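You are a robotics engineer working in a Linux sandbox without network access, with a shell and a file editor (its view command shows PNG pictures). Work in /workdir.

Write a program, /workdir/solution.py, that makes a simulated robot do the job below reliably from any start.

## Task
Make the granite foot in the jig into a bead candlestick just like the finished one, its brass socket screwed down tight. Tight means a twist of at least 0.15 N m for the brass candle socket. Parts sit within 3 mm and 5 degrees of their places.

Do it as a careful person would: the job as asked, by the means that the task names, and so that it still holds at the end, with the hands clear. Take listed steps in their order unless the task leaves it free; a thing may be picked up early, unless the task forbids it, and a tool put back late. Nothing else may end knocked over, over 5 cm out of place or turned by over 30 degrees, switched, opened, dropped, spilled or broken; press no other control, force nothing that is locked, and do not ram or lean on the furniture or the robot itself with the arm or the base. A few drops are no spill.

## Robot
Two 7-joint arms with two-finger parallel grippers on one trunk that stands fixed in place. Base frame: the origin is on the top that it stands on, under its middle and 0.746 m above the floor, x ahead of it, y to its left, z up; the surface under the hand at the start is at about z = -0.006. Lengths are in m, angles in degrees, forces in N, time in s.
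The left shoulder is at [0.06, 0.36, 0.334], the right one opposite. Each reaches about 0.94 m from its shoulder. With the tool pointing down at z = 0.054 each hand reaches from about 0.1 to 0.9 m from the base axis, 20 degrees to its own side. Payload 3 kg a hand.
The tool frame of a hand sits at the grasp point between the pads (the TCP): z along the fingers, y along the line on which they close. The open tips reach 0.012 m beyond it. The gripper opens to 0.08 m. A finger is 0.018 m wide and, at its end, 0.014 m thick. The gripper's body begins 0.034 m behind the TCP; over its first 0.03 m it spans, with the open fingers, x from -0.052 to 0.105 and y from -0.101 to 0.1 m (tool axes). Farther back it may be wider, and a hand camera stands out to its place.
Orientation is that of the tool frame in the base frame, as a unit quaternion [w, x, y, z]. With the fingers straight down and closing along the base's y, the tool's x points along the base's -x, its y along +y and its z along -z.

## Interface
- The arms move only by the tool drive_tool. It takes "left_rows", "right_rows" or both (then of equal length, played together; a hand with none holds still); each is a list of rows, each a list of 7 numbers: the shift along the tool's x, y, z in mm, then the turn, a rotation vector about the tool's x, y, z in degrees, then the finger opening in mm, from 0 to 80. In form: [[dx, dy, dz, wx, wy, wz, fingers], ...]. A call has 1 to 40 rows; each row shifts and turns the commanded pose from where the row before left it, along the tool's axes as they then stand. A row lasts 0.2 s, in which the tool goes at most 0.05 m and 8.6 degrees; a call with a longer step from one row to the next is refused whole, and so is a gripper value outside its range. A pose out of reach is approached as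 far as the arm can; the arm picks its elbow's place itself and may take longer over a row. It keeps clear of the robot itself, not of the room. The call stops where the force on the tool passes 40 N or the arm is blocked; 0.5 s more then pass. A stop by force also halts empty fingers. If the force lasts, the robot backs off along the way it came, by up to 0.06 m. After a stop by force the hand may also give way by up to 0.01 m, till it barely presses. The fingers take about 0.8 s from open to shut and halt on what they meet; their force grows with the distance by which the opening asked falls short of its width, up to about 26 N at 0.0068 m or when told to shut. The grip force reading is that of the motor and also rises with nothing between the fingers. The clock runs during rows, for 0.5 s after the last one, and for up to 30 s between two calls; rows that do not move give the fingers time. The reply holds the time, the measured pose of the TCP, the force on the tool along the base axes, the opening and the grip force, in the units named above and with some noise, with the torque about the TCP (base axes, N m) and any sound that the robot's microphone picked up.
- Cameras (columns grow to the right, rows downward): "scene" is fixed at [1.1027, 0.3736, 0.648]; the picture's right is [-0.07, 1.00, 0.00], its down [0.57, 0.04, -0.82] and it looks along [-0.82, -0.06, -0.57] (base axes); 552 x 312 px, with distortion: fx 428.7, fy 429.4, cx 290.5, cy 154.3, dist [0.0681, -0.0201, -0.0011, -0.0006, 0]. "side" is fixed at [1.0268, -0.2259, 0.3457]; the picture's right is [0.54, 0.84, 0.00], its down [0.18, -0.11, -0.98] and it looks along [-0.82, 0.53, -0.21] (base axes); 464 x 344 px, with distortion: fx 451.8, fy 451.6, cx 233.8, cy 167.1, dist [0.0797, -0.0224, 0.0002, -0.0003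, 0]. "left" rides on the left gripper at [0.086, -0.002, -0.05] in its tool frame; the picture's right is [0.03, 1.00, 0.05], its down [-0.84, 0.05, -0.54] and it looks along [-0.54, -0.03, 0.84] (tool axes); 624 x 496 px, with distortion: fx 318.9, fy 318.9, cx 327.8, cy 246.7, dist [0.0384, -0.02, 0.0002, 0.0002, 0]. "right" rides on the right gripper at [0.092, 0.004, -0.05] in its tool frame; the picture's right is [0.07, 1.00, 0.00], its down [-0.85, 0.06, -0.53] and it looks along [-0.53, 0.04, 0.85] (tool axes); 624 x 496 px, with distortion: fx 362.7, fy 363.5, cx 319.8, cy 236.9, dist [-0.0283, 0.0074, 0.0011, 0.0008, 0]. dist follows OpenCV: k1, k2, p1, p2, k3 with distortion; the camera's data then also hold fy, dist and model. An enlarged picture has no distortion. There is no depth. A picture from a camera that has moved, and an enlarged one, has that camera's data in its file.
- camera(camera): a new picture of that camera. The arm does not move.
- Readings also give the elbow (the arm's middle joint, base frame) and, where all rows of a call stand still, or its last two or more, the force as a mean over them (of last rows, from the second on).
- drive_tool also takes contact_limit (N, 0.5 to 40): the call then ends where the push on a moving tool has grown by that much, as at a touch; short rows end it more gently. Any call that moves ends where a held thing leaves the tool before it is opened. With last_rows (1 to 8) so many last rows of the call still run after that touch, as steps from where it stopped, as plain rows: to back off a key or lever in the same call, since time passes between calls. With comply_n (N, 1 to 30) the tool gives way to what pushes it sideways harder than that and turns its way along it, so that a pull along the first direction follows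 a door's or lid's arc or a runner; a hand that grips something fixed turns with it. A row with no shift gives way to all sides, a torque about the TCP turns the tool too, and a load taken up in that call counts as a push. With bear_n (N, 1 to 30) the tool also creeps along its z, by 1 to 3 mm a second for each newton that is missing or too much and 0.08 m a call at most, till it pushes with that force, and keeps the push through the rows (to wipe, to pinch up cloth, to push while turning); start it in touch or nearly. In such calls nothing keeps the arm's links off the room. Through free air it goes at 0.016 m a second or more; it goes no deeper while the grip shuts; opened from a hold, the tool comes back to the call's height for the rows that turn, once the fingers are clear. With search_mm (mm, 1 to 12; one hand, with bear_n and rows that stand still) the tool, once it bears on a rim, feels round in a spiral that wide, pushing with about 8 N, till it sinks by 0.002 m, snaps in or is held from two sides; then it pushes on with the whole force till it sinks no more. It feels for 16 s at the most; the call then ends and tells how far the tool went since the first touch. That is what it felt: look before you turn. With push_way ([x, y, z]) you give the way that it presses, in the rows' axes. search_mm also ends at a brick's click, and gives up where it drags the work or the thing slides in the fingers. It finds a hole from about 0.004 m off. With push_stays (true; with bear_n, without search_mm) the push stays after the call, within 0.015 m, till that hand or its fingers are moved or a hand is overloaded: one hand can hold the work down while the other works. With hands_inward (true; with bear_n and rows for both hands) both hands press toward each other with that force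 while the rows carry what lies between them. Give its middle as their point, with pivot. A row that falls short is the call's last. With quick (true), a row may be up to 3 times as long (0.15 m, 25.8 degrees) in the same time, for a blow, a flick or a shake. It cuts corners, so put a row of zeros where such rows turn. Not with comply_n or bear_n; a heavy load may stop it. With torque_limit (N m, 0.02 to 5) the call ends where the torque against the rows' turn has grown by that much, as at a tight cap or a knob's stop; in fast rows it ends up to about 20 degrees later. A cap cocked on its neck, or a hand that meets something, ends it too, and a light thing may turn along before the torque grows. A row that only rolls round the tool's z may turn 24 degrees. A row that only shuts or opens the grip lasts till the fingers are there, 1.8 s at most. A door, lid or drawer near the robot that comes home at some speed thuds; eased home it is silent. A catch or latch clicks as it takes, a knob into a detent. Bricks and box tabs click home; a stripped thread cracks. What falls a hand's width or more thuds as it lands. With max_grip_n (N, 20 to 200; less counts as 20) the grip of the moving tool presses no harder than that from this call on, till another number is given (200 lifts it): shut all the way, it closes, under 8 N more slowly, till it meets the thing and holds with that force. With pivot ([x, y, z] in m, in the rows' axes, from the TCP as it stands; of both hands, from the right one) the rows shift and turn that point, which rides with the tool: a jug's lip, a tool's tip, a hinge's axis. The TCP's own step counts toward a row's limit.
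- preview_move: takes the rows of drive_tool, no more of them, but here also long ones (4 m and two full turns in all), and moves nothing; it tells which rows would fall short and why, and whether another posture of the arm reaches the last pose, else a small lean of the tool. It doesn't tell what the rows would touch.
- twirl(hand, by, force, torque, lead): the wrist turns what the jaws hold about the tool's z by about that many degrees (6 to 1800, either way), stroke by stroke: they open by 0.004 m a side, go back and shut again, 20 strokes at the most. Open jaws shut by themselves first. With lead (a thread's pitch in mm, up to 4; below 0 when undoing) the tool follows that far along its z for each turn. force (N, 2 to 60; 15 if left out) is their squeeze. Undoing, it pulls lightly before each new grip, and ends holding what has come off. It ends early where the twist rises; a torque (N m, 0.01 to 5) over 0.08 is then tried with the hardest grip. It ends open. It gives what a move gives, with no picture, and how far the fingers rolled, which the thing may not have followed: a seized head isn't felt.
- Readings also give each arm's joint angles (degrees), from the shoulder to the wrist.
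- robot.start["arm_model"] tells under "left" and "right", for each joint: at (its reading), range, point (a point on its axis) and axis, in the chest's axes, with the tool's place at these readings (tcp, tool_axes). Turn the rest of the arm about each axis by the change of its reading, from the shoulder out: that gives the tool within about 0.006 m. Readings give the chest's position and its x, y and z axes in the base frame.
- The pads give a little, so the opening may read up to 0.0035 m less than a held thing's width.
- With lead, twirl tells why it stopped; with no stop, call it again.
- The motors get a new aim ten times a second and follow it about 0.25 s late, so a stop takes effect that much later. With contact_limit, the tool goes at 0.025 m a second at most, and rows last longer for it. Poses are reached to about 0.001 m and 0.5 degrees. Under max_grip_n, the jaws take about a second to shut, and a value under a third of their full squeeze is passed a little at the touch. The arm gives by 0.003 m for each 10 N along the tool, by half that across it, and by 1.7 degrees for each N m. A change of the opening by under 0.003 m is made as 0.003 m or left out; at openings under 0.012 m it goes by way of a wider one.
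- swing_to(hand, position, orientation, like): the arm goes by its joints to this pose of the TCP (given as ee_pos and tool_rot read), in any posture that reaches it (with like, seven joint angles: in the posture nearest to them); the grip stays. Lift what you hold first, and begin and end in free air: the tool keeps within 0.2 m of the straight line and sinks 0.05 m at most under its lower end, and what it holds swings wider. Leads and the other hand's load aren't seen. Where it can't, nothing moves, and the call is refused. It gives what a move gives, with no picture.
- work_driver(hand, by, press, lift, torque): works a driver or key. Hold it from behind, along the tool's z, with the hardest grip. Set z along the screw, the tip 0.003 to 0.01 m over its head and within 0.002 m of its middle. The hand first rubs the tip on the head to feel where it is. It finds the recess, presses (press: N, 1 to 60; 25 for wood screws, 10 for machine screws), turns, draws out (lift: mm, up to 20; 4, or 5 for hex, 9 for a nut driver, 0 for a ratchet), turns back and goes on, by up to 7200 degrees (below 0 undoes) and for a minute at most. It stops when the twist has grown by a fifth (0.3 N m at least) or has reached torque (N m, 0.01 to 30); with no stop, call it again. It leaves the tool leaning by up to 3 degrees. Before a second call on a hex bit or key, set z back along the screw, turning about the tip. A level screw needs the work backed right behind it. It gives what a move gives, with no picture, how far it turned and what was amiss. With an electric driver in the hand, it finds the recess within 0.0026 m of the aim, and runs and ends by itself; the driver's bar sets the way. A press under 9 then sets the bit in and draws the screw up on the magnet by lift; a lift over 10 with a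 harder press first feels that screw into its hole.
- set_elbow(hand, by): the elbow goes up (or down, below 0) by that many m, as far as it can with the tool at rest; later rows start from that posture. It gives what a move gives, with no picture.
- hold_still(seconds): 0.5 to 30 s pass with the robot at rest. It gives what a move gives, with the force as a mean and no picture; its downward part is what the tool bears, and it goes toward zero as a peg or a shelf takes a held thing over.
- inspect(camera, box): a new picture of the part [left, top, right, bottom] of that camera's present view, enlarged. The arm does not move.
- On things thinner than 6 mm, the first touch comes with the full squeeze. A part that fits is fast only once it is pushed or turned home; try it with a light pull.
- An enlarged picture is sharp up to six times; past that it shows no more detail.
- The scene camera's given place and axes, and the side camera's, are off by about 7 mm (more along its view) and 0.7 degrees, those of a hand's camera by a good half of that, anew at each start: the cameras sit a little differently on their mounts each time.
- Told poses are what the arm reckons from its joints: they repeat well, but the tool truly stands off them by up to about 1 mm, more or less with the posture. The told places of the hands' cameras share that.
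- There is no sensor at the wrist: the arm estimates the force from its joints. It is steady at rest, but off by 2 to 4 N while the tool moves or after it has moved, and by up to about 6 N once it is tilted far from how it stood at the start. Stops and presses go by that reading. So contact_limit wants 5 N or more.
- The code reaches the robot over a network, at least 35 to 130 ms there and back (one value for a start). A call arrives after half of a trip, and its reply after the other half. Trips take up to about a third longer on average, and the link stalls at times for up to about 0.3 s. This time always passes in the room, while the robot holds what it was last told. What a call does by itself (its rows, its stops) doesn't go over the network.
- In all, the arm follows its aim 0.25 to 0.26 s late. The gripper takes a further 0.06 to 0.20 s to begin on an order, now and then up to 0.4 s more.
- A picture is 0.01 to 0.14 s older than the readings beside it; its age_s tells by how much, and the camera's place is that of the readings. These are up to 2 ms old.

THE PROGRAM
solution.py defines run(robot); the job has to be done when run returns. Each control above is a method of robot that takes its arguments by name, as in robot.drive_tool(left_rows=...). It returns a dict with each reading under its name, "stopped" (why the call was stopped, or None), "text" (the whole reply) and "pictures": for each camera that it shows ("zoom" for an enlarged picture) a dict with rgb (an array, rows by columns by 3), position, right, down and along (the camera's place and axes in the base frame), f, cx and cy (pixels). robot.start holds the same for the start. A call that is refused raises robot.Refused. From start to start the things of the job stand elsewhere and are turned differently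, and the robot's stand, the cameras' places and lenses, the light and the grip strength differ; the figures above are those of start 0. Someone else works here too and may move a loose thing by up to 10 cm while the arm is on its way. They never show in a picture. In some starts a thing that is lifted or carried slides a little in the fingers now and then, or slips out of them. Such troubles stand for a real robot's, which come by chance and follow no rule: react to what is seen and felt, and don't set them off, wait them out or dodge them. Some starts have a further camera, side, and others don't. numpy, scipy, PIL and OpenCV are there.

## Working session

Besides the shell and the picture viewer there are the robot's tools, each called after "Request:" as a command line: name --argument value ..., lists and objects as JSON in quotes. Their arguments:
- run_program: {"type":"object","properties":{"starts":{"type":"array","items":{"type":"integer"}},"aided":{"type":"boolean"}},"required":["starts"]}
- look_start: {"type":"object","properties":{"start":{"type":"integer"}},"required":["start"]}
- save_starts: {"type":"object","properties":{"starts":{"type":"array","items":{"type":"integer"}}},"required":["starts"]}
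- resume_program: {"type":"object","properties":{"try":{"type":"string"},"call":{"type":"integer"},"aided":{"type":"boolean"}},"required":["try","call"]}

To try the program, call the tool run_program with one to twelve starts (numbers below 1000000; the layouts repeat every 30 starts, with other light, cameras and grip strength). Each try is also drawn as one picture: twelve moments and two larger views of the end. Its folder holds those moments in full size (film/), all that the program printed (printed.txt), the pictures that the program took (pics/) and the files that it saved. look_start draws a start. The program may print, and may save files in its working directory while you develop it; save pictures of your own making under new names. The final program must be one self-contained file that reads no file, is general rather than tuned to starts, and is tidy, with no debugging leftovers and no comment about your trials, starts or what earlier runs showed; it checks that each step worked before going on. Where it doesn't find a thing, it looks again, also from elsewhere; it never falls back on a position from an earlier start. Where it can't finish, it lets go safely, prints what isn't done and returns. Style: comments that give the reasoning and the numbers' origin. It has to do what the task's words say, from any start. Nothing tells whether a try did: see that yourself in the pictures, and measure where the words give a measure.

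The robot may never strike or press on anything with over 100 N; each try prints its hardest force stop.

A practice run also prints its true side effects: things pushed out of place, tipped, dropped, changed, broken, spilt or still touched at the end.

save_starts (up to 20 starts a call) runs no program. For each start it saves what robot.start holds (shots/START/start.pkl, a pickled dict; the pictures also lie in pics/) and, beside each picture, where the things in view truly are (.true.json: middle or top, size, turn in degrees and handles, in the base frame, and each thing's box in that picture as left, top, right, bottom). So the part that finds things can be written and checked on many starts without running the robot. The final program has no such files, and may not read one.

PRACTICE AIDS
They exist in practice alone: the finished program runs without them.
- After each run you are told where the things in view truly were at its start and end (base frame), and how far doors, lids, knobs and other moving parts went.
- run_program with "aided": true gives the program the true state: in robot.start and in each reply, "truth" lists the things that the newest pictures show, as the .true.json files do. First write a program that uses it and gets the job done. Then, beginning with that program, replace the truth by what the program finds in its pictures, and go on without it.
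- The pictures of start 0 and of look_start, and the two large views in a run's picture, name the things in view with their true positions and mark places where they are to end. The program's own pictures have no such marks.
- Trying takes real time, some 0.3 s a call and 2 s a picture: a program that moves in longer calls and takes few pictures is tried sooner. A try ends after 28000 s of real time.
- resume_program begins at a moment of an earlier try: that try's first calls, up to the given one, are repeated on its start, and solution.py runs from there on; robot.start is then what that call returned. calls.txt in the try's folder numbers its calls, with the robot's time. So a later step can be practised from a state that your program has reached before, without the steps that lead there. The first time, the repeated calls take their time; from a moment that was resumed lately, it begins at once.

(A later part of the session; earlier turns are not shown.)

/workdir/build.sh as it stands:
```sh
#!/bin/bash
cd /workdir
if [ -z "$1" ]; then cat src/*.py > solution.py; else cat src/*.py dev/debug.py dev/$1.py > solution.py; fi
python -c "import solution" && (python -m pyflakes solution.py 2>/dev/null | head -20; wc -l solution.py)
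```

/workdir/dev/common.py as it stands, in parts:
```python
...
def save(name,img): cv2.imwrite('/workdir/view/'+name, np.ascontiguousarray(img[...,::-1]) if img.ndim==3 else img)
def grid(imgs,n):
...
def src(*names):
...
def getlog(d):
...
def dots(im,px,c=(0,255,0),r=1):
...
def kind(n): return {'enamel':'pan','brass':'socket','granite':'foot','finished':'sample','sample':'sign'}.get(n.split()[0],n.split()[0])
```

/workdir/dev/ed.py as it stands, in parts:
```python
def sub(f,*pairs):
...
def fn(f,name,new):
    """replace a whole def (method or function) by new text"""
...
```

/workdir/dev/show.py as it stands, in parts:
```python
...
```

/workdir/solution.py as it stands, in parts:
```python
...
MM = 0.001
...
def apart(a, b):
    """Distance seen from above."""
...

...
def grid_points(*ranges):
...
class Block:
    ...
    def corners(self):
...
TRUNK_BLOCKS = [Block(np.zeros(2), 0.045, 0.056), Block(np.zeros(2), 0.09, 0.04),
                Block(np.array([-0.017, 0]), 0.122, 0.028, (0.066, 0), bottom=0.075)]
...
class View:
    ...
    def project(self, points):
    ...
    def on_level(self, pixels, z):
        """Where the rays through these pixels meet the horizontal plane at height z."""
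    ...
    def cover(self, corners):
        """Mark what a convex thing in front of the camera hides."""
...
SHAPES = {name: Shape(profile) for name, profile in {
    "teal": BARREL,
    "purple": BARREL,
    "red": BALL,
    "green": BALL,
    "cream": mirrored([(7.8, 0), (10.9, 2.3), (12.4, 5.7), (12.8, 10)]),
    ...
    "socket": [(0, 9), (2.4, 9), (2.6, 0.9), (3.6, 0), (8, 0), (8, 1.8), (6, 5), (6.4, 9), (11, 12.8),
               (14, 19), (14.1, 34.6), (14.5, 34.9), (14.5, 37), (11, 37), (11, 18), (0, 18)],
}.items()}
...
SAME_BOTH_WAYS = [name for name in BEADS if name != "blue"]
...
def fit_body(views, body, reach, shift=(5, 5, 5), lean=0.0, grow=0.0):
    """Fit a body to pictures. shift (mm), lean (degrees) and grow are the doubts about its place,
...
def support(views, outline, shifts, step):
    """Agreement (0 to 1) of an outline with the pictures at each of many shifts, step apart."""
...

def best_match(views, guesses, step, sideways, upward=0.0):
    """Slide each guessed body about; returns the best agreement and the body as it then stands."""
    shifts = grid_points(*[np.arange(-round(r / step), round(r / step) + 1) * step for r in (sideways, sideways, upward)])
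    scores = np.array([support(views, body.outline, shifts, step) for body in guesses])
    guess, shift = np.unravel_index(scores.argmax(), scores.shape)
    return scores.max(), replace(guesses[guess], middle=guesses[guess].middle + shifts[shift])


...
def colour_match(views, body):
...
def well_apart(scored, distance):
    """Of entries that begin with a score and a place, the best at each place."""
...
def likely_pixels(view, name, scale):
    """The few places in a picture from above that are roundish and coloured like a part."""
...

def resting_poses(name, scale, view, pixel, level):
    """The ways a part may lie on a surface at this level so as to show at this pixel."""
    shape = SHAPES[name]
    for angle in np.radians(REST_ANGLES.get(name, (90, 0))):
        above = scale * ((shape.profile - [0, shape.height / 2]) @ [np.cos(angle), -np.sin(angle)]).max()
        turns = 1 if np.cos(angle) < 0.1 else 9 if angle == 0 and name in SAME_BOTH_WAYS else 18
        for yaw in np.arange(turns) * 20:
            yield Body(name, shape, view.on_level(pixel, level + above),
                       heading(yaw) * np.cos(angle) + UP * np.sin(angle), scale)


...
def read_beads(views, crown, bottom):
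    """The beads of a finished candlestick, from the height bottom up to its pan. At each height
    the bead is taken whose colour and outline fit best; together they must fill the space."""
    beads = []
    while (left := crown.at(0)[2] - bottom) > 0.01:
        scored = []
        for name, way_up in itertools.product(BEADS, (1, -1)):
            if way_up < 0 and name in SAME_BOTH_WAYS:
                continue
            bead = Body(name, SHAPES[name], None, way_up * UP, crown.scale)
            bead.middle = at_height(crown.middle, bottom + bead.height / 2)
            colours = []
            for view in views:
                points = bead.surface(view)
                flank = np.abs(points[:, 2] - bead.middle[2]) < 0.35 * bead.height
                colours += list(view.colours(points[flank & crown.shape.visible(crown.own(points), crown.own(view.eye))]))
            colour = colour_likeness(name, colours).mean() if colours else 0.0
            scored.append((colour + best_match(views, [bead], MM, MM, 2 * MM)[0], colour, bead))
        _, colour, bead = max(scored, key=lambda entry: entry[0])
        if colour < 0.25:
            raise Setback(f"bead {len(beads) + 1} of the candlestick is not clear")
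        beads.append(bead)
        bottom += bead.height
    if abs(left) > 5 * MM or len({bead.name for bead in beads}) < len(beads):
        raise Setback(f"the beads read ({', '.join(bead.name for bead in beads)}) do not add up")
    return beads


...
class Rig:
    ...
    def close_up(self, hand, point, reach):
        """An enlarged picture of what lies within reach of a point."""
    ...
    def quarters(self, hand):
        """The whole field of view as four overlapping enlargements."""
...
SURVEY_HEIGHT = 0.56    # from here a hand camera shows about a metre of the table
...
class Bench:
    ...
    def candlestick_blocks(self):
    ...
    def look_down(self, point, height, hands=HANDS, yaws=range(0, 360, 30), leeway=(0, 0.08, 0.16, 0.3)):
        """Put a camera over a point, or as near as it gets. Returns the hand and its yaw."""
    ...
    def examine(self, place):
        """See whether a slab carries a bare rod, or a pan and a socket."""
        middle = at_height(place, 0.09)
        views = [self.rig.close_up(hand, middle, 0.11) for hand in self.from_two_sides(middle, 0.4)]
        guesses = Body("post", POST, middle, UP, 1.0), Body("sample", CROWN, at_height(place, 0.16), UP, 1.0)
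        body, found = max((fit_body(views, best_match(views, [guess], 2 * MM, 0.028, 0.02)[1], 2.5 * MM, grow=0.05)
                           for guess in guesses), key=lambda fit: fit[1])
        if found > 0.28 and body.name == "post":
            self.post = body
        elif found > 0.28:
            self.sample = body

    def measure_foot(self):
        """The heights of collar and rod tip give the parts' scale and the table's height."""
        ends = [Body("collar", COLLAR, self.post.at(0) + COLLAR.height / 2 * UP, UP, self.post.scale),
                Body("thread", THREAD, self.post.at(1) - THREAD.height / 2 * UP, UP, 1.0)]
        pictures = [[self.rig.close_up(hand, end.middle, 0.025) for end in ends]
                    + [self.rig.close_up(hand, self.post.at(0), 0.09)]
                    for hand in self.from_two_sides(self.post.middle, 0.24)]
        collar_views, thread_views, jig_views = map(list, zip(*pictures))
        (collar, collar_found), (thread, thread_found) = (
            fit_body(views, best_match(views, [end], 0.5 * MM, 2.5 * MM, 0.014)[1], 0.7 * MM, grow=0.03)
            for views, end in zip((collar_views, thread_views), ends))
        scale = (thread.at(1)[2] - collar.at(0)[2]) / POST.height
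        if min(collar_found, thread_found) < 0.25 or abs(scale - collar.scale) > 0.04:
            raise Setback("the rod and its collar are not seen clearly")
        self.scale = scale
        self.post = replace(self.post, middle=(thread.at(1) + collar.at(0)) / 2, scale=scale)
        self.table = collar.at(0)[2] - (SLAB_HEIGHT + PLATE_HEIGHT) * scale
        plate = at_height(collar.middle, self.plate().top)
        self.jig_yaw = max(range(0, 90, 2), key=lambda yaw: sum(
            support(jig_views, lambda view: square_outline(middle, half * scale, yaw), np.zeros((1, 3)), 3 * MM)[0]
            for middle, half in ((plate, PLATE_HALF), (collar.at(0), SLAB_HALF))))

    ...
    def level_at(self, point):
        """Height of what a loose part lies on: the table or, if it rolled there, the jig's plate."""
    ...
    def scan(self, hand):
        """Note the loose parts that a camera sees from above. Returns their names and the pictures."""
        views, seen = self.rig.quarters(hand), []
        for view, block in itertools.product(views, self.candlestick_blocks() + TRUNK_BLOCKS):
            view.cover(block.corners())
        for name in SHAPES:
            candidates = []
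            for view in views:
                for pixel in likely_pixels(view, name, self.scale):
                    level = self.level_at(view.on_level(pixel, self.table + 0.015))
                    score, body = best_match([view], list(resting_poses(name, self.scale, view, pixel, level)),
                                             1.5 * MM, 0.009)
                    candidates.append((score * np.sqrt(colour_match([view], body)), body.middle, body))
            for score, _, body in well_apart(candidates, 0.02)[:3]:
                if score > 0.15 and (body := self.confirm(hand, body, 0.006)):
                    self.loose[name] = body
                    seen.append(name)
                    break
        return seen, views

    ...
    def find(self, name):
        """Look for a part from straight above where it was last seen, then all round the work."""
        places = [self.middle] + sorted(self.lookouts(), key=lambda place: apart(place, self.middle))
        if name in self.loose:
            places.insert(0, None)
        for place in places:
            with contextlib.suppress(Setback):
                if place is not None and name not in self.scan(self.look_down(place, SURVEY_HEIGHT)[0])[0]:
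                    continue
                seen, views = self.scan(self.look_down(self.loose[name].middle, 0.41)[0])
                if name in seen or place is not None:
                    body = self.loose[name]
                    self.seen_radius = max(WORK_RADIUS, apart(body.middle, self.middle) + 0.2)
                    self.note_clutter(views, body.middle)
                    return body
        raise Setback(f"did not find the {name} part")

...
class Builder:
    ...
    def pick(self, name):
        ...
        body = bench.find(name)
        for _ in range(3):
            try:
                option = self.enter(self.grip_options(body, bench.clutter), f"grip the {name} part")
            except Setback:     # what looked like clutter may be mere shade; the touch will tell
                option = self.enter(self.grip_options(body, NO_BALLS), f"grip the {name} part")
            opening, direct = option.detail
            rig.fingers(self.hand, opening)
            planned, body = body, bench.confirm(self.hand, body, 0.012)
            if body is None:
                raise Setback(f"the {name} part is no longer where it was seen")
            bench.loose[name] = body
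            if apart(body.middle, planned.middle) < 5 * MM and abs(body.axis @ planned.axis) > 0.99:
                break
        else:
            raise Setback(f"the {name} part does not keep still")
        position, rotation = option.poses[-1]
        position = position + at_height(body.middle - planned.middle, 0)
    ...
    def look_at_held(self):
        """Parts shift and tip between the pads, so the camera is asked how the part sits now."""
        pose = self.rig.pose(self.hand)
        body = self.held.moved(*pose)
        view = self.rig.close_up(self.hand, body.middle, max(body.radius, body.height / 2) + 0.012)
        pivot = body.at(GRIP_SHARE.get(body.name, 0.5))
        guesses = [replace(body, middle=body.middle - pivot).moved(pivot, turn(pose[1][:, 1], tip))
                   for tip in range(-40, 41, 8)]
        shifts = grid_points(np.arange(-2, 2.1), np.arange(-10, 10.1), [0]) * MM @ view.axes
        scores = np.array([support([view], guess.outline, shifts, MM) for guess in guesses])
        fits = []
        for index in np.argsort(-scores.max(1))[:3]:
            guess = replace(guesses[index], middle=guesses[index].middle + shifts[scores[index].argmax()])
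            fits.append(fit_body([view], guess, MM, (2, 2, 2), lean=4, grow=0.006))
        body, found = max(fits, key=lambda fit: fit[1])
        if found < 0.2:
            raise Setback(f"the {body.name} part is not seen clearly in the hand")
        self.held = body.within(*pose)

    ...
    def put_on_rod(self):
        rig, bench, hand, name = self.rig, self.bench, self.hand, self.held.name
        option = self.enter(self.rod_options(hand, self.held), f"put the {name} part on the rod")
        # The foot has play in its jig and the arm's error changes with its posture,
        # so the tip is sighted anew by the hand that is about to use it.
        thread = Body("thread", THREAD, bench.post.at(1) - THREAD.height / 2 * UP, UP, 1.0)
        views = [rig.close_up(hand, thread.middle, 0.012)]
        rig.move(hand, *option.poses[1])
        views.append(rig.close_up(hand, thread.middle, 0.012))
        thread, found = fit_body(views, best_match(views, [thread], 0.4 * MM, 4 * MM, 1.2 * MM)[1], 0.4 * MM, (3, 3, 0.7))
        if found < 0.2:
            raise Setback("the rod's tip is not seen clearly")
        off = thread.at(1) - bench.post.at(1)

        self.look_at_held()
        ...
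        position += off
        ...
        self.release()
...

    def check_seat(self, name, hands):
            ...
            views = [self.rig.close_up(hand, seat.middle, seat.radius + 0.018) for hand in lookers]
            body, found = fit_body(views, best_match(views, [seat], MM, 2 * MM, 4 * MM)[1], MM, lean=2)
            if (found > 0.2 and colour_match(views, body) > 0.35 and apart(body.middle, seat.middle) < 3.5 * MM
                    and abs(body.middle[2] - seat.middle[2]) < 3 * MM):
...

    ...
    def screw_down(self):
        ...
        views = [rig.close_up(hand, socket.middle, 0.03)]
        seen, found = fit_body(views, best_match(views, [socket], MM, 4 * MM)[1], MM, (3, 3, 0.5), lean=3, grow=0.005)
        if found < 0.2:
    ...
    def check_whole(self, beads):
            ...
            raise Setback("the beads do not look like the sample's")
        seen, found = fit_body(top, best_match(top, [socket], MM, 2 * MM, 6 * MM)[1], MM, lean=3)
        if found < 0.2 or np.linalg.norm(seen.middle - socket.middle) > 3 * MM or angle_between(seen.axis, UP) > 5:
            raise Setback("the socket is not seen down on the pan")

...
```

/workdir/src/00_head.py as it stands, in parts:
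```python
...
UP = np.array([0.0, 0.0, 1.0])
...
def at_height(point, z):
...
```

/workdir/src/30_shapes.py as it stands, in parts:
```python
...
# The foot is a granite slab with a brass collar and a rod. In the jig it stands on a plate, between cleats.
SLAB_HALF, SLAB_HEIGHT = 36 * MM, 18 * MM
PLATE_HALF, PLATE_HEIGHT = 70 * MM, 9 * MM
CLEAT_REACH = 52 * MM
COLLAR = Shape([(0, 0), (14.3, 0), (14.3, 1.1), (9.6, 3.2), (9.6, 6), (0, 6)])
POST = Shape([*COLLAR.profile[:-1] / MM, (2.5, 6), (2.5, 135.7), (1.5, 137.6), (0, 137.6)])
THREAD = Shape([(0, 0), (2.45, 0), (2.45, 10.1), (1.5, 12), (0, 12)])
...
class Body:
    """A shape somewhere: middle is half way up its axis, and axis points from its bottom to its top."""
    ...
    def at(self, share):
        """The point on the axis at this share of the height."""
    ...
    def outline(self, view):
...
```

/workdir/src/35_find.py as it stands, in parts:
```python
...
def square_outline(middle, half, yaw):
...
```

View /workdir/view/log.png

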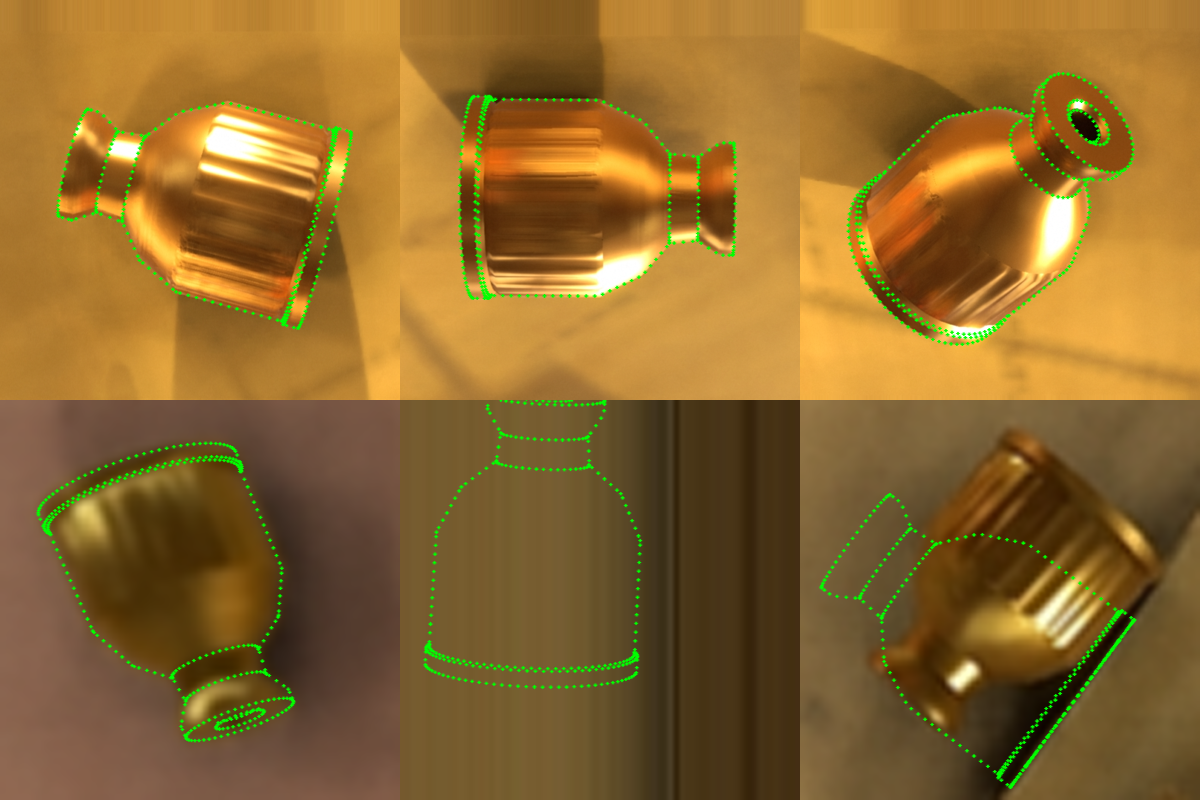

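```bash
cd /workdir/dev && python - <<'EOF'
from ed import *
sub('30','(14, 19), (14.1, 34.6), (14.5, 34.9)','(14, 19), (14.1, 33.9), (14.5, 34.9)')
fn('30','best_match','''
def shifts_within(step, sideways, upward=0.0):
    return grid_points(*[np.arange(-round(r / step), round(r / step) + 1) * step for r in (sideways, sideways, upward)])


def matches(views, guesses, step, shifts):
    """Slide each guessed body about. Yields the agreement and the body for each distinct match, best first."""
    scores = np.array([support(views, body.outline, shifts, step) for body in guesses])
    while scores.max() > -1:
        guess, shift = np.unravel_index(scores.argmax(), scores.shape)
        yield scores.max(), replace(guesses[guess], middle=guesses[guess].middle + shifts[shift])
        scores[guess, np.linalg.norm(shifts - shifts[shift], axis=1) < 2.5 * step] = -1


def locate(views, guesses, step, shifts, tries=4, **doubts):
    """Fit the few best matches: only the true one has much of its outline found to within a pixel."""
    fits = [fit_body(views, body, step, **doubts)
            for _, body in itertools.islice(matches(views, guesses, step, shifts), tries)]
    return max(fits, key=lambda fit: fit[1])
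''')
sub('35','best_match(views, [bead], MM, MM, 2 * MM)[0]','support(views, bead.outline, shifts_within(MM, MM, 2 * MM), MM).max()',
'def resting_poses(name, scale, view, pixel, level):','def resting_poses(name, scale, view, pixel, level, yaw_step):',
'''        turns = 1 if np.cos(angle) < 0.1 else 9 if angle == 0 and name in SAME_BOTH_WAYS else 18
        for yaw in np.arange(turns) * 20:''','''        span = 1 if np.cos(angle) < 0.1 else 180 if angle == 0 and name in SAME_BOTH_WAYS else 360
        for yaw in range(0, span, yaw_step):''')
sub('50','''        body, found = max((fit_body(views, best_match(views, [guess], 2 * MM, 0.028, 0.02)[1], 2.5 * MM, grow=0.05)
                           for guess in guesses), key=lambda fit: fit[1])''','''        body, found = max((locate(views, [guess], 2 * MM, shifts_within(2 * MM, 0.028, 0.02), grow=0.05)
                           for guess in guesses), key=lambda fit: fit[1])''',
'fit_body(views, best_match(views, [end], 0.5 * MM, 2.5 * MM, 0.014)[1], 0.7 * MM, grow=0.03)','locate(views, [end], 0.5 * MM, shifts_within(0.5 * MM, 2.5 * MM, 0.014), grow=0.03)')
fn('50','scan','''
    def scan(self, hand, wanted):
        """Look from above for the wanted part, and for the others that lie near or are not yet known.
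        Returns the names of those that were seen, and the pictures."""
        views, seen, candidates = self.rig.quarters(hand), [], []
        for view, block in itertools.product(views, self.candlestick_blocks() + TRUNK_BLOCKS):
            view.cover(block.corners())
        names = [name for name in SHAPES if name not in [body.name for body in self.stack]
                 and (name == wanted or name not in self.loose or apart(self.loose[name].middle, views[0].eye) < 0.2)]
        for name in names:
            candidates = []
            for view in views:
                for pixel in likely_pixels(view, name, self.scale):
                    level = self.level_at(view.on_level(pixel, self.table + 0.015))
                    guesses = list(resting_poses(name, self.scale, view, pixel, level, 20))
                    score, body = next(matches([view], guesses, 1.5 * MM, shifts_within(1.5 * MM, 0.009)))
                    candidates.append((score * colour_match([view], body), body.middle, body))
            fits = []
            for score, _, rough in well_apart(candidates, 0.02)[:5 if name == wanted else 2]:
                if score > 0.15 and all(found < SURE for _, found in fits):
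                    fits.append(self.confirm(hand, rough))
            body, found = max(fits, key=lambda fit: fit[1], default=(None, 0))
            if found > SEEN:
                self.loose[name] = body
                seen.append(name)
        return seen, views
''')
fn('50','confirm','''
    def confirm(self, hand, rough):
        """A part's exact pose from a close-up, and the share of its outline found; none if the colour is wrong."""
        view = self.rig.close_up(hand, rough.middle, max(rough.radius, rough.height / 2) + 0.016)
        guesses = resting_poses(rough.name, self.scale, view, view.project(rough.middle), self.level_at(rough.middle), 10)
        body, found = locate([view], list(guesses), MM, shifts_within(MM, 0.012), 8, shift=(5, 5, 0), lean=3, grow=0.005)
        return body, found * (colour_match([view], body) > 0.35)
''')
sub('50','views, seen, candidates = self.rig.quarters(hand), [], []','views, seen = self.rig.quarters(hand), []',
'self.scan(self.look_down(place, SURVEY_HEIGHT)[0])[0]','self.scan(self.look_down(place, SURVEY_HEIGHT)[0], name)[0]',
'self.scan(self.look_down(self.loose[name].middle, 0.41)[0])','self.scan(self.look_down(self.loose[name].middle, 0.41)[0], name)')
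sub('30','def shifts_within','''SEEN, SURE = 0.22, 0.4      # shares of an outline found: chance gives about 0.1, a clear view 0.5 and more


def shifts_within''')
sub('60','''            planned, body = body, bench.confirm(self.hand, body, 0.012)
            if body is None:''','''            planned, (body, found) = body, bench.confirm(self.hand, body)
            if found < SEEN:''',
'''        scores = np.array([support([view], guess.outline, shifts, MM) for guess in guesses])
        fits = []
        for index in np.argsort(-scores.max(1))[:3]:
            guess = replace(guesses[index], middle=guesses[index].middle + shifts[scores[index].argmax()])
            fits.append(fit_body([view], guess, MM, (2, 2, 2), lean=4, grow=0.006))
        body, found = max(fits, key=lambda fit: fit[1])
''','''        body, found = locate([view], guesses, MM, shifts, 6, shift=(2, 2, 2), lean=4, grow=0.006)
''',
'fit_body(views, best_match(views, [thread], 0.4 * MM, 4 * MM, 1.2 * MM)[1], 0.4 * MM, (3, 3, 0.7))','locate(views, [thread], 0.4 * MM, shifts_within(0.4 * MM, 4 * MM, 1.2 * MM), shift=(3, 3, 0.7))',
'fit_body(views, best_match(views, [seat], MM, 2 * MM, 4 * MM)[1], MM, lean=2)','locate(views, [seat], MM, shifts_within(MM, 2 * MM, 4 * MM), lean=2)',
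'fit_body(views, best_match(views, [socket], MM, 4 * MM)[1], MM, (3, 3, 0.5), lean=3, grow=0.005)','locate(views, [socket], MM, shifts_within(MM, 4 * MM), shift=(3, 3, 0.5), lean=3, grow=0.005)',
'fit_body(top, best_match(top, [socket], MM, 2 * MM, 6 * MM)[1], MM, lean=3)','locate(top, [socket], MM, shifts_within(MM, 2 * MM, 6 * MM), lean=3)',
'found < 0.2:','found < SEEN:','found < 0.2 or','found < SEEN or','found > 0.2 and','found > SEEN and')
EOF
cd .. && ./build.sh full && grep -n best_match solution.py
```

```text
1887 solution.py
```

Request:
run_program --starts '[50,39,33]' --aided true

```text
start 50: the program ran to its end; ended at 92 s after 71 calls; force stops 0; side effects: none; picture: runs/015_start50/film.png
truly, at the start (base frame, m): teal clay bead middle [0.368, 0.123, 0.004], turned 103.0 degrees; cream clay bead middle [0.328, -0.12, 0.001], turned -61.0 degrees; red clay bead middle [0.201, -0.161, 0.006], turned -37.0 degrees; yellow clay bead middle [0.403, 0.057, 0.002], turned 47.0 degrees; blue clay bead middle [0.282, 0.206, 0.002], turned 173.0 degrees; enamel drip pan middle [0.428, -0.033, -0.003], turned 124.0 degrees; brass candle socket middle [0.478, -0.154, 0.006], turned -135.0 degrees; sample sign middle [0.549, 0.155, 0.01], turned -26.0 degrees; finished candlestick middle [0.561, -0.022, 0.078], turned -90.0 degrees; purple clay bead middle [0.301, 0.29, 0.004], turned -64.0 degrees; green clay bead middle [0.267, 0.14, 0.006], turned -141.0 degrees; granite foot middle [0.281, -0.013, 0.077], turned -92.0 degrees
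truly, at the end (base frame, m): teal clay bead middle [0.368, 0.123, 0.004], turned 103.0 degrees; cream clay bead middle [0.328, -0.12, 0.001], turned -61.0 degrees; red clay bead middle [0.201, -0.161, 0.006], turned -37.0 degrees; yellow clay bead middle [0.403, 0.057, 0.002], turned 47.0 degrees; blue clay bead middle [0.282, 0.206, 0.002], turned 173.0 degrees; enamel drip pan middle [0.428, -0.033, -0.003], turned 124.0 degrees; brass candle socket middle [0.478, -0.154, 0.006], turned -135.0 degrees
Stopped because the rod and its collar are not seen clearly. Not done: the beads, pan, socket, tightening.
real 81 cpu 17 91/40

start 39: the program ran to its end; ended at 85 s after 73 calls; force stops 0; side effects: none; picture: runs/015_start39/film.png
truly, at the start (base frame, m): teal clay bead middle [0.318, -0.02, 0.005], turned -50.0 degrees; cream clay bead middle [0.474, -0.078, 0.003], turned 25.0 degrees; red clay bead middle [0.254, -0.182, 0.007], turned -44.0 degrees; yellow clay bead middle [0.519, -0.348, 0.004], turned -18.0 degrees; blue clay bead middle [0.454, -0.315, 0.004], turned -63.0 degrees; enamel drip pan middle [0.319, -0.237, -0.002], turned -6.0 degrees; brass candle socket middle [0.581, -0.066, 0.007], turned 169.0 degrees; green clay bead middle [0.52, -0.282, 0.007], turned 178.0 degrees; purple clay bead middle [0.627, -0.369, 0.005], turned -169.0 degrees; sample sign middle [0.431, -0.566, 0.012], turned 121.0 degrees; granite foot middle [0.407, -0.179, 0.076], turned 141.0 degrees; finished candlestick middle [0.213, -0.418, 0.09], turned 117.0 degrees
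truly, at the end (base frame, m): teal clay bead middle [0.318, -0.02, 0.005], turned -50.0 degrees; cream clay bead middle [0.474, -0.078, 0.003], turned 25.0 degrees; red clay bead middle [0.254, -0.182, 0.007], turned -44.0 degrees; yellow clay bead middle [0.519, -0.348, 0.004], turned -18.0 degrees; blue clay bead middle [0.454, -0.315, 0.004], turned -63.0 degrees; enamel drip pan middle [0.319, -0.237, -0.002], turned -6.0 degrees; brass candle socket middle [0.581, -0.066, 0.007], turned 169.0 degrees
Stopped because the rod and its collar are not seen clearly. Not done: the beads, pan, socket, tightening.
real 80 cpu 16 84/44

start 33: the program ran to its end; ended at 79 s after 69 calls; force stops 0; side effects: none; picture: runs/015_start33/film.png
truly, at the start (base frame, m): teal clay bead middle [0.232, -0.205, 0.008], turned -136.0 degrees; cream clay bead middle [0.375, -0.387, 0.005], turned -88.0 degrees; red clay bead middle [0.164, -0.233, 0.01], turned 174.0 degrees; yellow clay bead middle [0.189, -0.087, 0.006], turned -2.0 degrees; blue clay bead middle [0.29, -0.394, 0.006], turned 116.0 degrees; enamel drip pan middle [0.493, -0.236, 0.001], turned 29.0 degrees; brass candle socket middle [0.375, -0.18, 0.01], turned 132.0 degrees; finished candlestick middle [0.389, -0.535, 0.083], turned 161.0 degrees; sample sign middle [0.281, -0.57, 0.014], turned 117.0 degrees; granite foot middle [0.325, -0.268, 0.081], turned 136.0 degrees; green clay bead middle [0.463, -0.306, 0.01], turned 86.0 degrees; purple clay bead middle [0.546, -0.484, 0.008], turned 106.0 degrees
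truly, at the end (base frame, m): teal clay bead middle [0.232, -0.205, 0.008], turned -136.0 degrees; cream clay bead middle [0.375, -0.387, 0.005], turned -88.0 degrees; red clay bead middle [0.164, -0.233, 0.01], turned 174.0 degrees; yellow clay bead middle [0.189, -0.087, 0.006], turned -2.0 degrees; blue clay bead middle [0.29, -0.394, 0.006], turned 116.0 degrees; enamel drip pan middle [0.493, -0.236, 0.001], turned 29.0 degrees; brass candle socket middle [0.375, -0.18, 0.01], turned 132.0 degrees
Stopped because the rod and its collar are not seen clearly. Not done: the beads, pan, socket, tightening.
real 76 cpu 17 79/40
```

```bash
cd /workdir/dev && grep -v went ../runs/015_start50/trace.txt | cut -c1-170 | tail -12; for r in 39 33; do grep measure_foot ../runs/015_start$r/trace.txt | cut -c24-170; done; python show.py 015_start50 "range(34,40)" 3 0.66
```

```text
75/34 fit locate<examine [32, 33] found 0.56 sample at [560.8 -22.2 144.4] axis [0. 0. 1.] s 0.927 err [-0.2 -0.2 -1.1]
75/34 fit locate<examine [32, 33] found 0.36 sample at [559.1 -18.4 141.3] axis [-0.  0.  1.] s 0.940 err [-1.9  3.6 -3.9]
75/34 fit locate<examine [32, 33] found 0.56 sample at [560.8 -22.3 144.5] axis [0. 0. 1.] s 0.926 err [-0.2 -0.3 -1. ]
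83/40 fit locate<measure_foot [34, 37] found 0.23 collar at [293.2 -28.7  48.2] axis [ 0. -0.  1.] s 0.923 err [ 12.2 -15.7 -28.8]
83/40 fit locate<measure_foot [34, 37] found 0.22 collar at [292.1 -27.3  45.7] axis [ 0. -0.  1.] s 0.935 err [ 11.1 -14.3 -31.3]
83/40 fit locate<measure_foot [34, 37] found 0.24 collar at [294.4 -30.3  51.1] axis [ 0. -0.  1.] s 0.912 err [ 13.4 -17.3 -25.9]
83/40 fit locate<measure_foot [34, 37] found 0.16 collar at [291.9 -27.4  45.4] axis [ 0. -0.  1.] s 0.949 err [ 10.9 -14.4 -31.6]
83/40 fit locate<measure_foot [35, 38] found 0.33 thread at [293.2 -28.2 159.1] axis [0. 0. 1.] s 0.918 err [ 12.2 -15.2  11.6]
83/40 fit locate<measure_foot [35, 38] found 0.22 thread at [293.  -27.9 159.2] axis [0. 0. 1.] s 0.922 err [ 12.  -14.9  11.8]
83/40 fit locate<measure_foot [35, 38] found 0.17 thread at [292.6 -27.5 156.7] axis [0. 0. 1.] s 0.928 err [ 11.6 -14.5   9.3]
83/40 fit locate<measure_foot [35, 38] found 0.12 thread at [292.8 -27.8 164.2] axis [-0.  0.  1.] s 0.947 err [ 11.8 -14.8  16.9]
83/40 !! measure_foot the rod and its collar are not seen clearly
e_foot [38, 41] found 0.45 collar at [ 406.7 -178.    23.3] axis [ 0. -0.  1.] s 0.997 err [ -0.3   1.  -52.7]
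e_foot [38, 41] found 0.45 collar at [ 406.7 -178.    23.4] axis [ 0. -0.  1.] s 0.997 err [ -0.3   1.  -52.6]
e_foot [38, 41] found 0.45 collar at [ 406.7 -178.    23.3] axis [ 0. -0.  1.] s 0.997 err [ -0.3   1.  -52.7]
e_foot [38, 41] found 0.31 collar at [ 406.3 -176.8   21.3] axis [ 0. -0.  1.] s 1.005 err [ -0.7   2.2 -54.7]
e_foot [39, 42] found 0.58 thread at [ 406.5 -178.2  144.1] axis [-0. -0.  1.] s 0.947 err [-0.5  0.8 -0.2]
e_foot [39, 42] found 0.33 thread at [ 405.7 -176.1  142.6] axis [-0.  0.  1.] s 0.963 err [-1.3  2.9 -1.6]
e_foot [39, 42] found 0.58 thread at [ 406.5 -178.2  144.1] axis [-0. -0.  1.] s 0.947 err [-0.5  0.8 -0.2]
e_foot [39, 42] found 0.38 thread at [ 405.1 -177.7  142.6] axis [-0. -0.  1.] s 0.954 err [-1.9  1.3 -1.7]
he rod and its collar are not seen clearly
e_foot [34, 37] found 0.43 collar at [ 326.2 -268.5   27.7] axis [0. 0. 1.] s 1.024 err [  1.2  -0.5 -53.3]
e_foot [34, 37] found 0.44 collar at [ 326.2 -268.5   27.8] axis [0. 0. 1.] s 1.026 err [  1.2  -0.5 -53.2]
e_foot [34, 37] found 0.31 collar at [ 325.7 -269.1   26.5] axis [0. 0. 1.] s 1.032 err [  0.7  -1.1 -54.5]
e_foot [34, 37] found 0.43 collar at [ 326.1 -268.5   27.7] axis [0. 0. 1.] s 1.026 err [  1.1  -0.5 -53.3]
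e_foot [35, 38] found 0.43 thread at [ 325.1 -268.5  152. ] axis [-0.  0.  1.] s 0.987 err [ 0.1 -0.5 -0.1]
e_foot [35, 38] found 0.26 thread at [ 324.4 -269.2  151.5] axis [-0.  0.  1.] s 0.991 err [-0.6 -1.2 -0.6]
e_foot [35, 38] found 0.26 thread at [ 326.6 -267.1  153.1] axis [-0.  0.  1.] s 0.978 err [1.6 0.9 1. ]
e_foot [35, 38] found 0.26 thread at [ 325.1 -268.5  150.2] axis [ 0. -0.  1.] s 1.008 err [ 0.1 -0.5 -1.8]
he rod and its collar are not seen clearly
```

View /workdir/view/log.png

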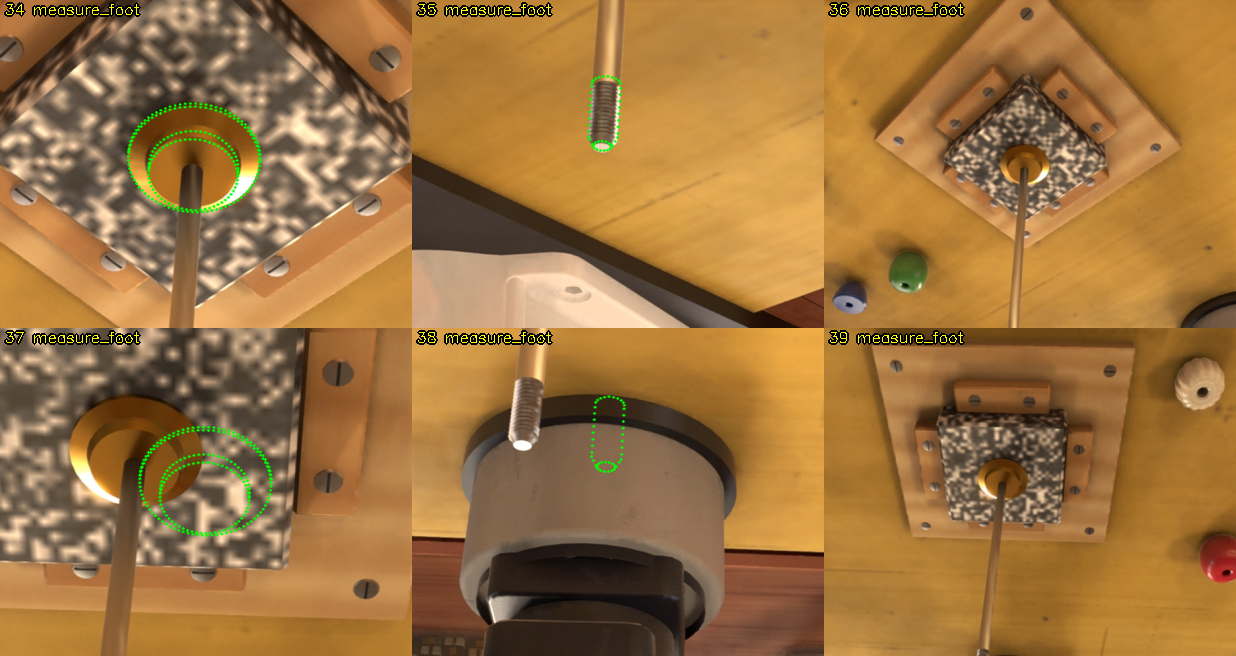

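```bash
cd /workdir/dev && for r in 50 39 33; do grep "examine" ../runs/015_start$r/trace.txt | sed 's/axis.*\] s/s/' | cut -c25-170 | awk 'NR%4==1||NR%4==2'; done; python show.py 015_start50 "range(30,34)" 2 1
```

```text
 [30, 31] found 0.25 post at [300.1 -15.  105.4] s 0.963 err [19.1 -2.  18.7]
 [30, 31] found 0.27 post at [294.  -14.6  99. ] s 0.963 err [13.  -1.6 12.3]
 [30, 31] found 0.08 sample at [301.9 -28.4 177.1] s 1.025 err [-259.1   -6.4   33.6]
 [30, 31] found 0.08 sample at [300.1 -17.8 181.5] s 1.038 err [-260.9    4.2   38.3]
 [32, 33] found 0.10 post at [553.9 -32.3  92.1] s 0.999 err [272.9 -19.3   7.8]
 [32, 33] found 0.11 post at [553.1 -29.3  87. ] s 0.996 err [272.1 -16.3   2.5]
 [32, 33] found 0.56 sample at [560.8 -22.1 144.3] s 0.927 err [-0.2 -0.1 -1.1]
 [32, 33] found 0.56 sample at [560.8 -22.2 144.4] s 0.927 err [-0.2 -0.2 -1.1]
 [34, 35] found 0.39 post at [ 407.  -177.7   89.2] s 0.993 err [0.  1.3 7.6]
 [34, 35] found 0.32 post at [ 406.1 -175.    85.9] s 0.994 err [-0.9  4.   4.3]
 [34, 35] found 0.06 sample at [ 390.  -217.   139.9] s 0.975 err [177.  201.  -27.6]
 [34, 35] found 0.06 sample at [ 392.5 -219.8  145. ] s 1.011 err [179.5 198.2 -21.8]
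 [36, 37] found 0.12 post at [ 232.6 -429.7   70.4] s 0.983 err [-174.4 -250.7  -12. ]
 [36, 37] found 0.13 post at [ 227.8 -430.9   74. ] s 0.986 err [-179.2 -251.9   -8.1]
 [36, 37] found 0.42 sample at [ 214.7 -417.7  166.2] s 0.960 err [ 1.7  0.3 -1.6]
 [36, 37] found 0.43 sample at [ 214.6 -417.9  166.1] s 0.956 err [ 1.6  0.1 -1.7]
 [30, 31] found 0.42 post at [ 324.2 -268.4   92.5] s 1.025 err [-0.8 -0.4  5. ]
 [30, 31] found 0.38 post at [ 325.9 -269.5   94.6] s 1.020 err [ 0.9 -1.5  6.7]
 [30, 31] found 0.07 sample at [ 330.  -279.7  180.5] s 1.006 err [-59.  255.3  30.6]
 [30, 31] found 0.06 sample at [ 323.1 -281.5  178. ] s 1.021 err [-65.9 253.5  28.4]
 [32, 33] found 0.16 post at [ 388.  -534.1   82.6] s 1.024 err [  63.  -266.1   -4.9]
 [32, 33] found 0.14 post at [ 394.7 -544.9   97.3] s 1.002 err [  69.7 -276.9    8.2]
 [32, 33] found 0.56 sample at [ 388.8 -535.2  151.1] s 0.965 err [-0.2 -0.2  0.4]
 [32, 33] found 0.56 sample at [ 388.7 -535.1  151.1] s 0.965 err [-0.3 -0.1  0.4]
```

View /workdir/view/log.png

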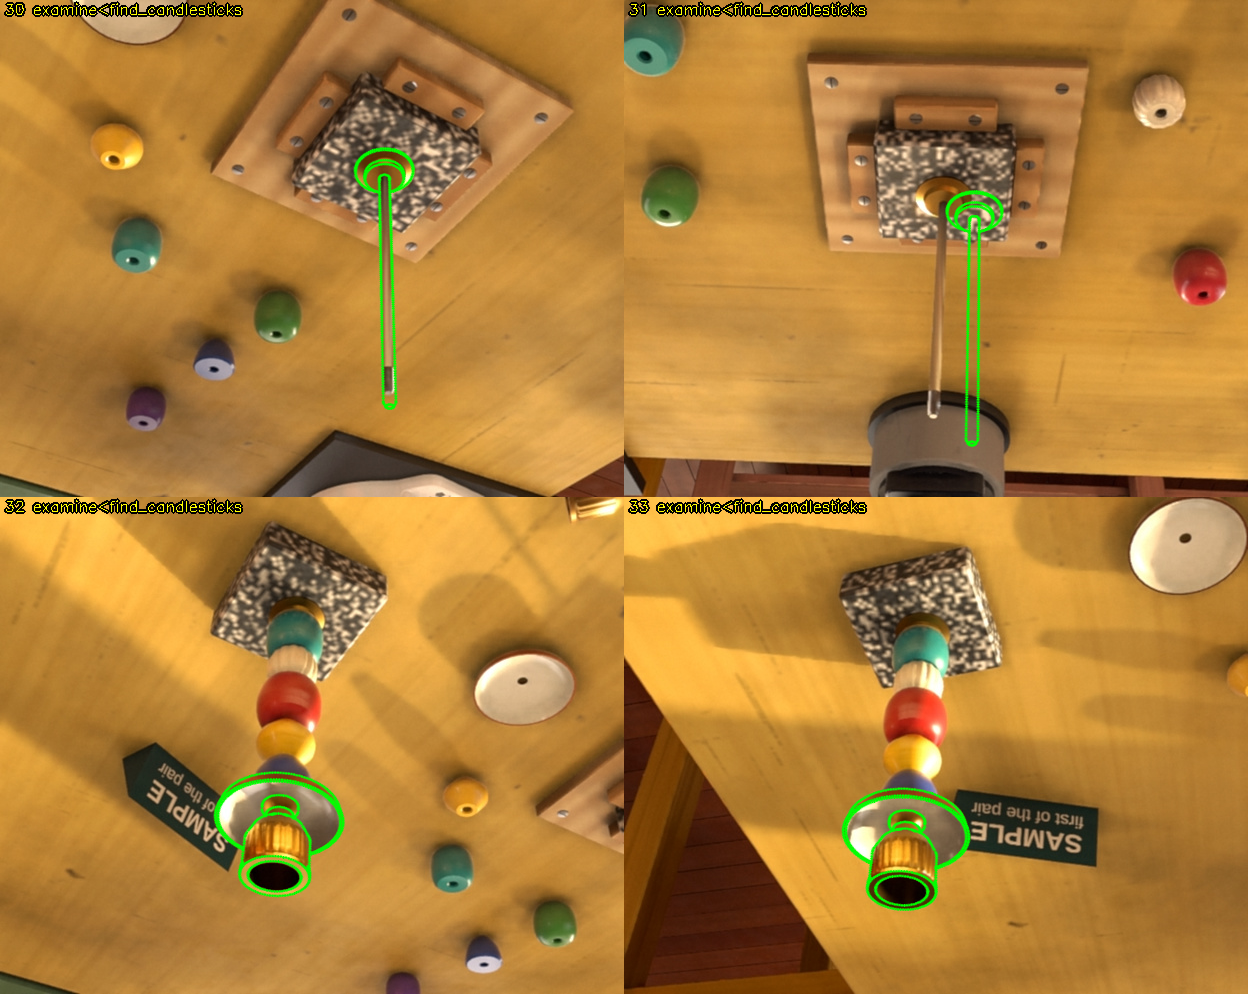

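```bash
cd /workdir/dev && python - <<'EOF'
from ed import *
sub('30','36 * MM, 18 * MM','36 * MM, 20.5 * MM','[(0, 0), (14.3, 0), (14.3, 1.1), (9.6, 3.2), (9.6, 6), (0, 6)]','[(0, 0), (15, 0), (15, 1.2), (10, 3.4), (10, 6.3), (0, 6.3)]',
'(2.5, 6), (2.5, 135.7), (1.5, 137.6), (0, 137.6)','(2.5, 6.3), (2.5, 134.9), (1.5, 136.8), (0, 136.8)')
EOF
cat > t.py <<'EOF'
from common import *
import time
src()
np.set_printoptions(suppress=True,linewidth=200)
ims=[]
for r,e0,i0 in (('015_start50',30,34),('015_start39',34,38),('015_start33',30,34)):
    D=getlog(r); L=D['log']; T={kind(n):t for n,t in D['truth'].items()}
    f=T['foot']; print(f, T['teal']['foot_top_z'],T['sample']); s=f['size'][2]/0.1573
    tip=np.r_[f['centre'][:2],f['foot_top_z'][1]]
    vs=[view(e) for e in L[e0:e0+2]]; t0=time.time()
    b,fd=locate(vs,[Body('post',POST,at_height(tip+[0.0073,-0.0046,0],0.093),UP,1.0)],MM,shifts_within(MM,0.02,0.01),grow=0.05); print(fd,b.scale,(b.at(1)-tip)*1000,time.time()-t0)
    vs=[view(L[i]) for i in (i0,i0+3)]
    c,fd=locate(vs,[Body('c',COLLAR,tip-s*0.1337*UP,UP,s)],.5*MM,shifts_within(.5*MM,0.002,0.002),grow=0.03); print(fd,c.scale,s,c.at(0),(tip[2]-c.at(0)[2])/s)
    v=vs[1]; ims.append(dots(v.rgb.copy(),v.project(c.outline(v)[0]),r=0.7))
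    v=view(L[i0+5]); im=v.rgb.copy()
    dots(im,v.project(square_outline(at_height(tip,f['foot_top_z'][0]),PLATE_HALF*s,f['yaw'])[0]))
    dots(im,v.project(square_outline(c.at(0),SLAB_HALF*s,f['yaw'])[0]),(255,0,0))
    dots(im,v.project(square_outline(c.at(0)-0.008*UP,CLEAT_REACH*s,f['yaw'])[0]),(0,0,255)); ims.append(im)
save('log.png',grid(ims[::2]+ims[1::2],3))
EOF
python t.py
```

```text
{'name': 'granite foot', 'centre': [0.281, -0.013, 0.077], 'size': [0.07, 0.07, 0.153], 'yaw': -92.0, 'tilt': 0, 'foot_top_z': [0.0, 0.153]} [-0.008, 0.017] {'name': 'finished candlestick', 'centre': [0.561, -0.022, 0.078], 'size': [0.067, 0.067, 0.172], 'yaw': -90.0, 'tilt': 0, 'foot_top_z': [-0.008, 0.164]}
0.5022564372996156 0.9805139065287715 [-0.59390364 -0.88181056 -0.1467891 ] 1.6562354564666748
0.4480452210455508 0.9795323967826257 0.9726636999364272 [ 0.28065334 -0.01353328  0.01986738] 0.1368742569412933
{'name': 'granite foot', 'centre': [0.407, -0.179, 0.076], 'size': [0.068, 0.068, 0.149], 'yaw': 141.0, 'tilt': 0, 'foot_top_z': [0.002, 0.15]} [-0.007, 0.018] {'name': 'finished candlestick', 'centre': [0.213, -0.418, 0.09], 'size': [0.068, 0.068, 0.194], 'yaw': 117.0, 'tilt': 0, 'foot_top_z': [-0.007, 0.187]}
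0.4182212541983654 0.9471316480253996 [-0.0728238   1.31534874  0.29172623] 1.4245107173919678
0.44489294426976267 0.9504709864414733 0.94723458359822 [ 0.40668129 -0.17799468  0.02028001] 0.1369460079277893
{'name': 'granite foot', 'centre': [0.325, -0.268, 0.081], 'size': [0.071, 0.071, 0.154], 'yaw': 136.0, 'tilt': 0, 'foot_top_z': [0.004, 0.158]} [-0.004, 0.021] {'name': 'finished candlestick', 'centre': [0.389, -0.535, 0.083], 'size': [0.07, 0.07, 0.175], 'yaw': 161.0, 'tilt': 0, 'foot_top_z': [-0.004, 0.17]}
0.4505280122261002 0.9872328415635431 [-0.77320817 -0.37616914 -0.97011188] 1.3139395713806152
0.439563258841714 0.977721278590137 0.9790209790209791 [ 0.32615075 -0.26846529  0.02463749] 0.13622028148475393
```

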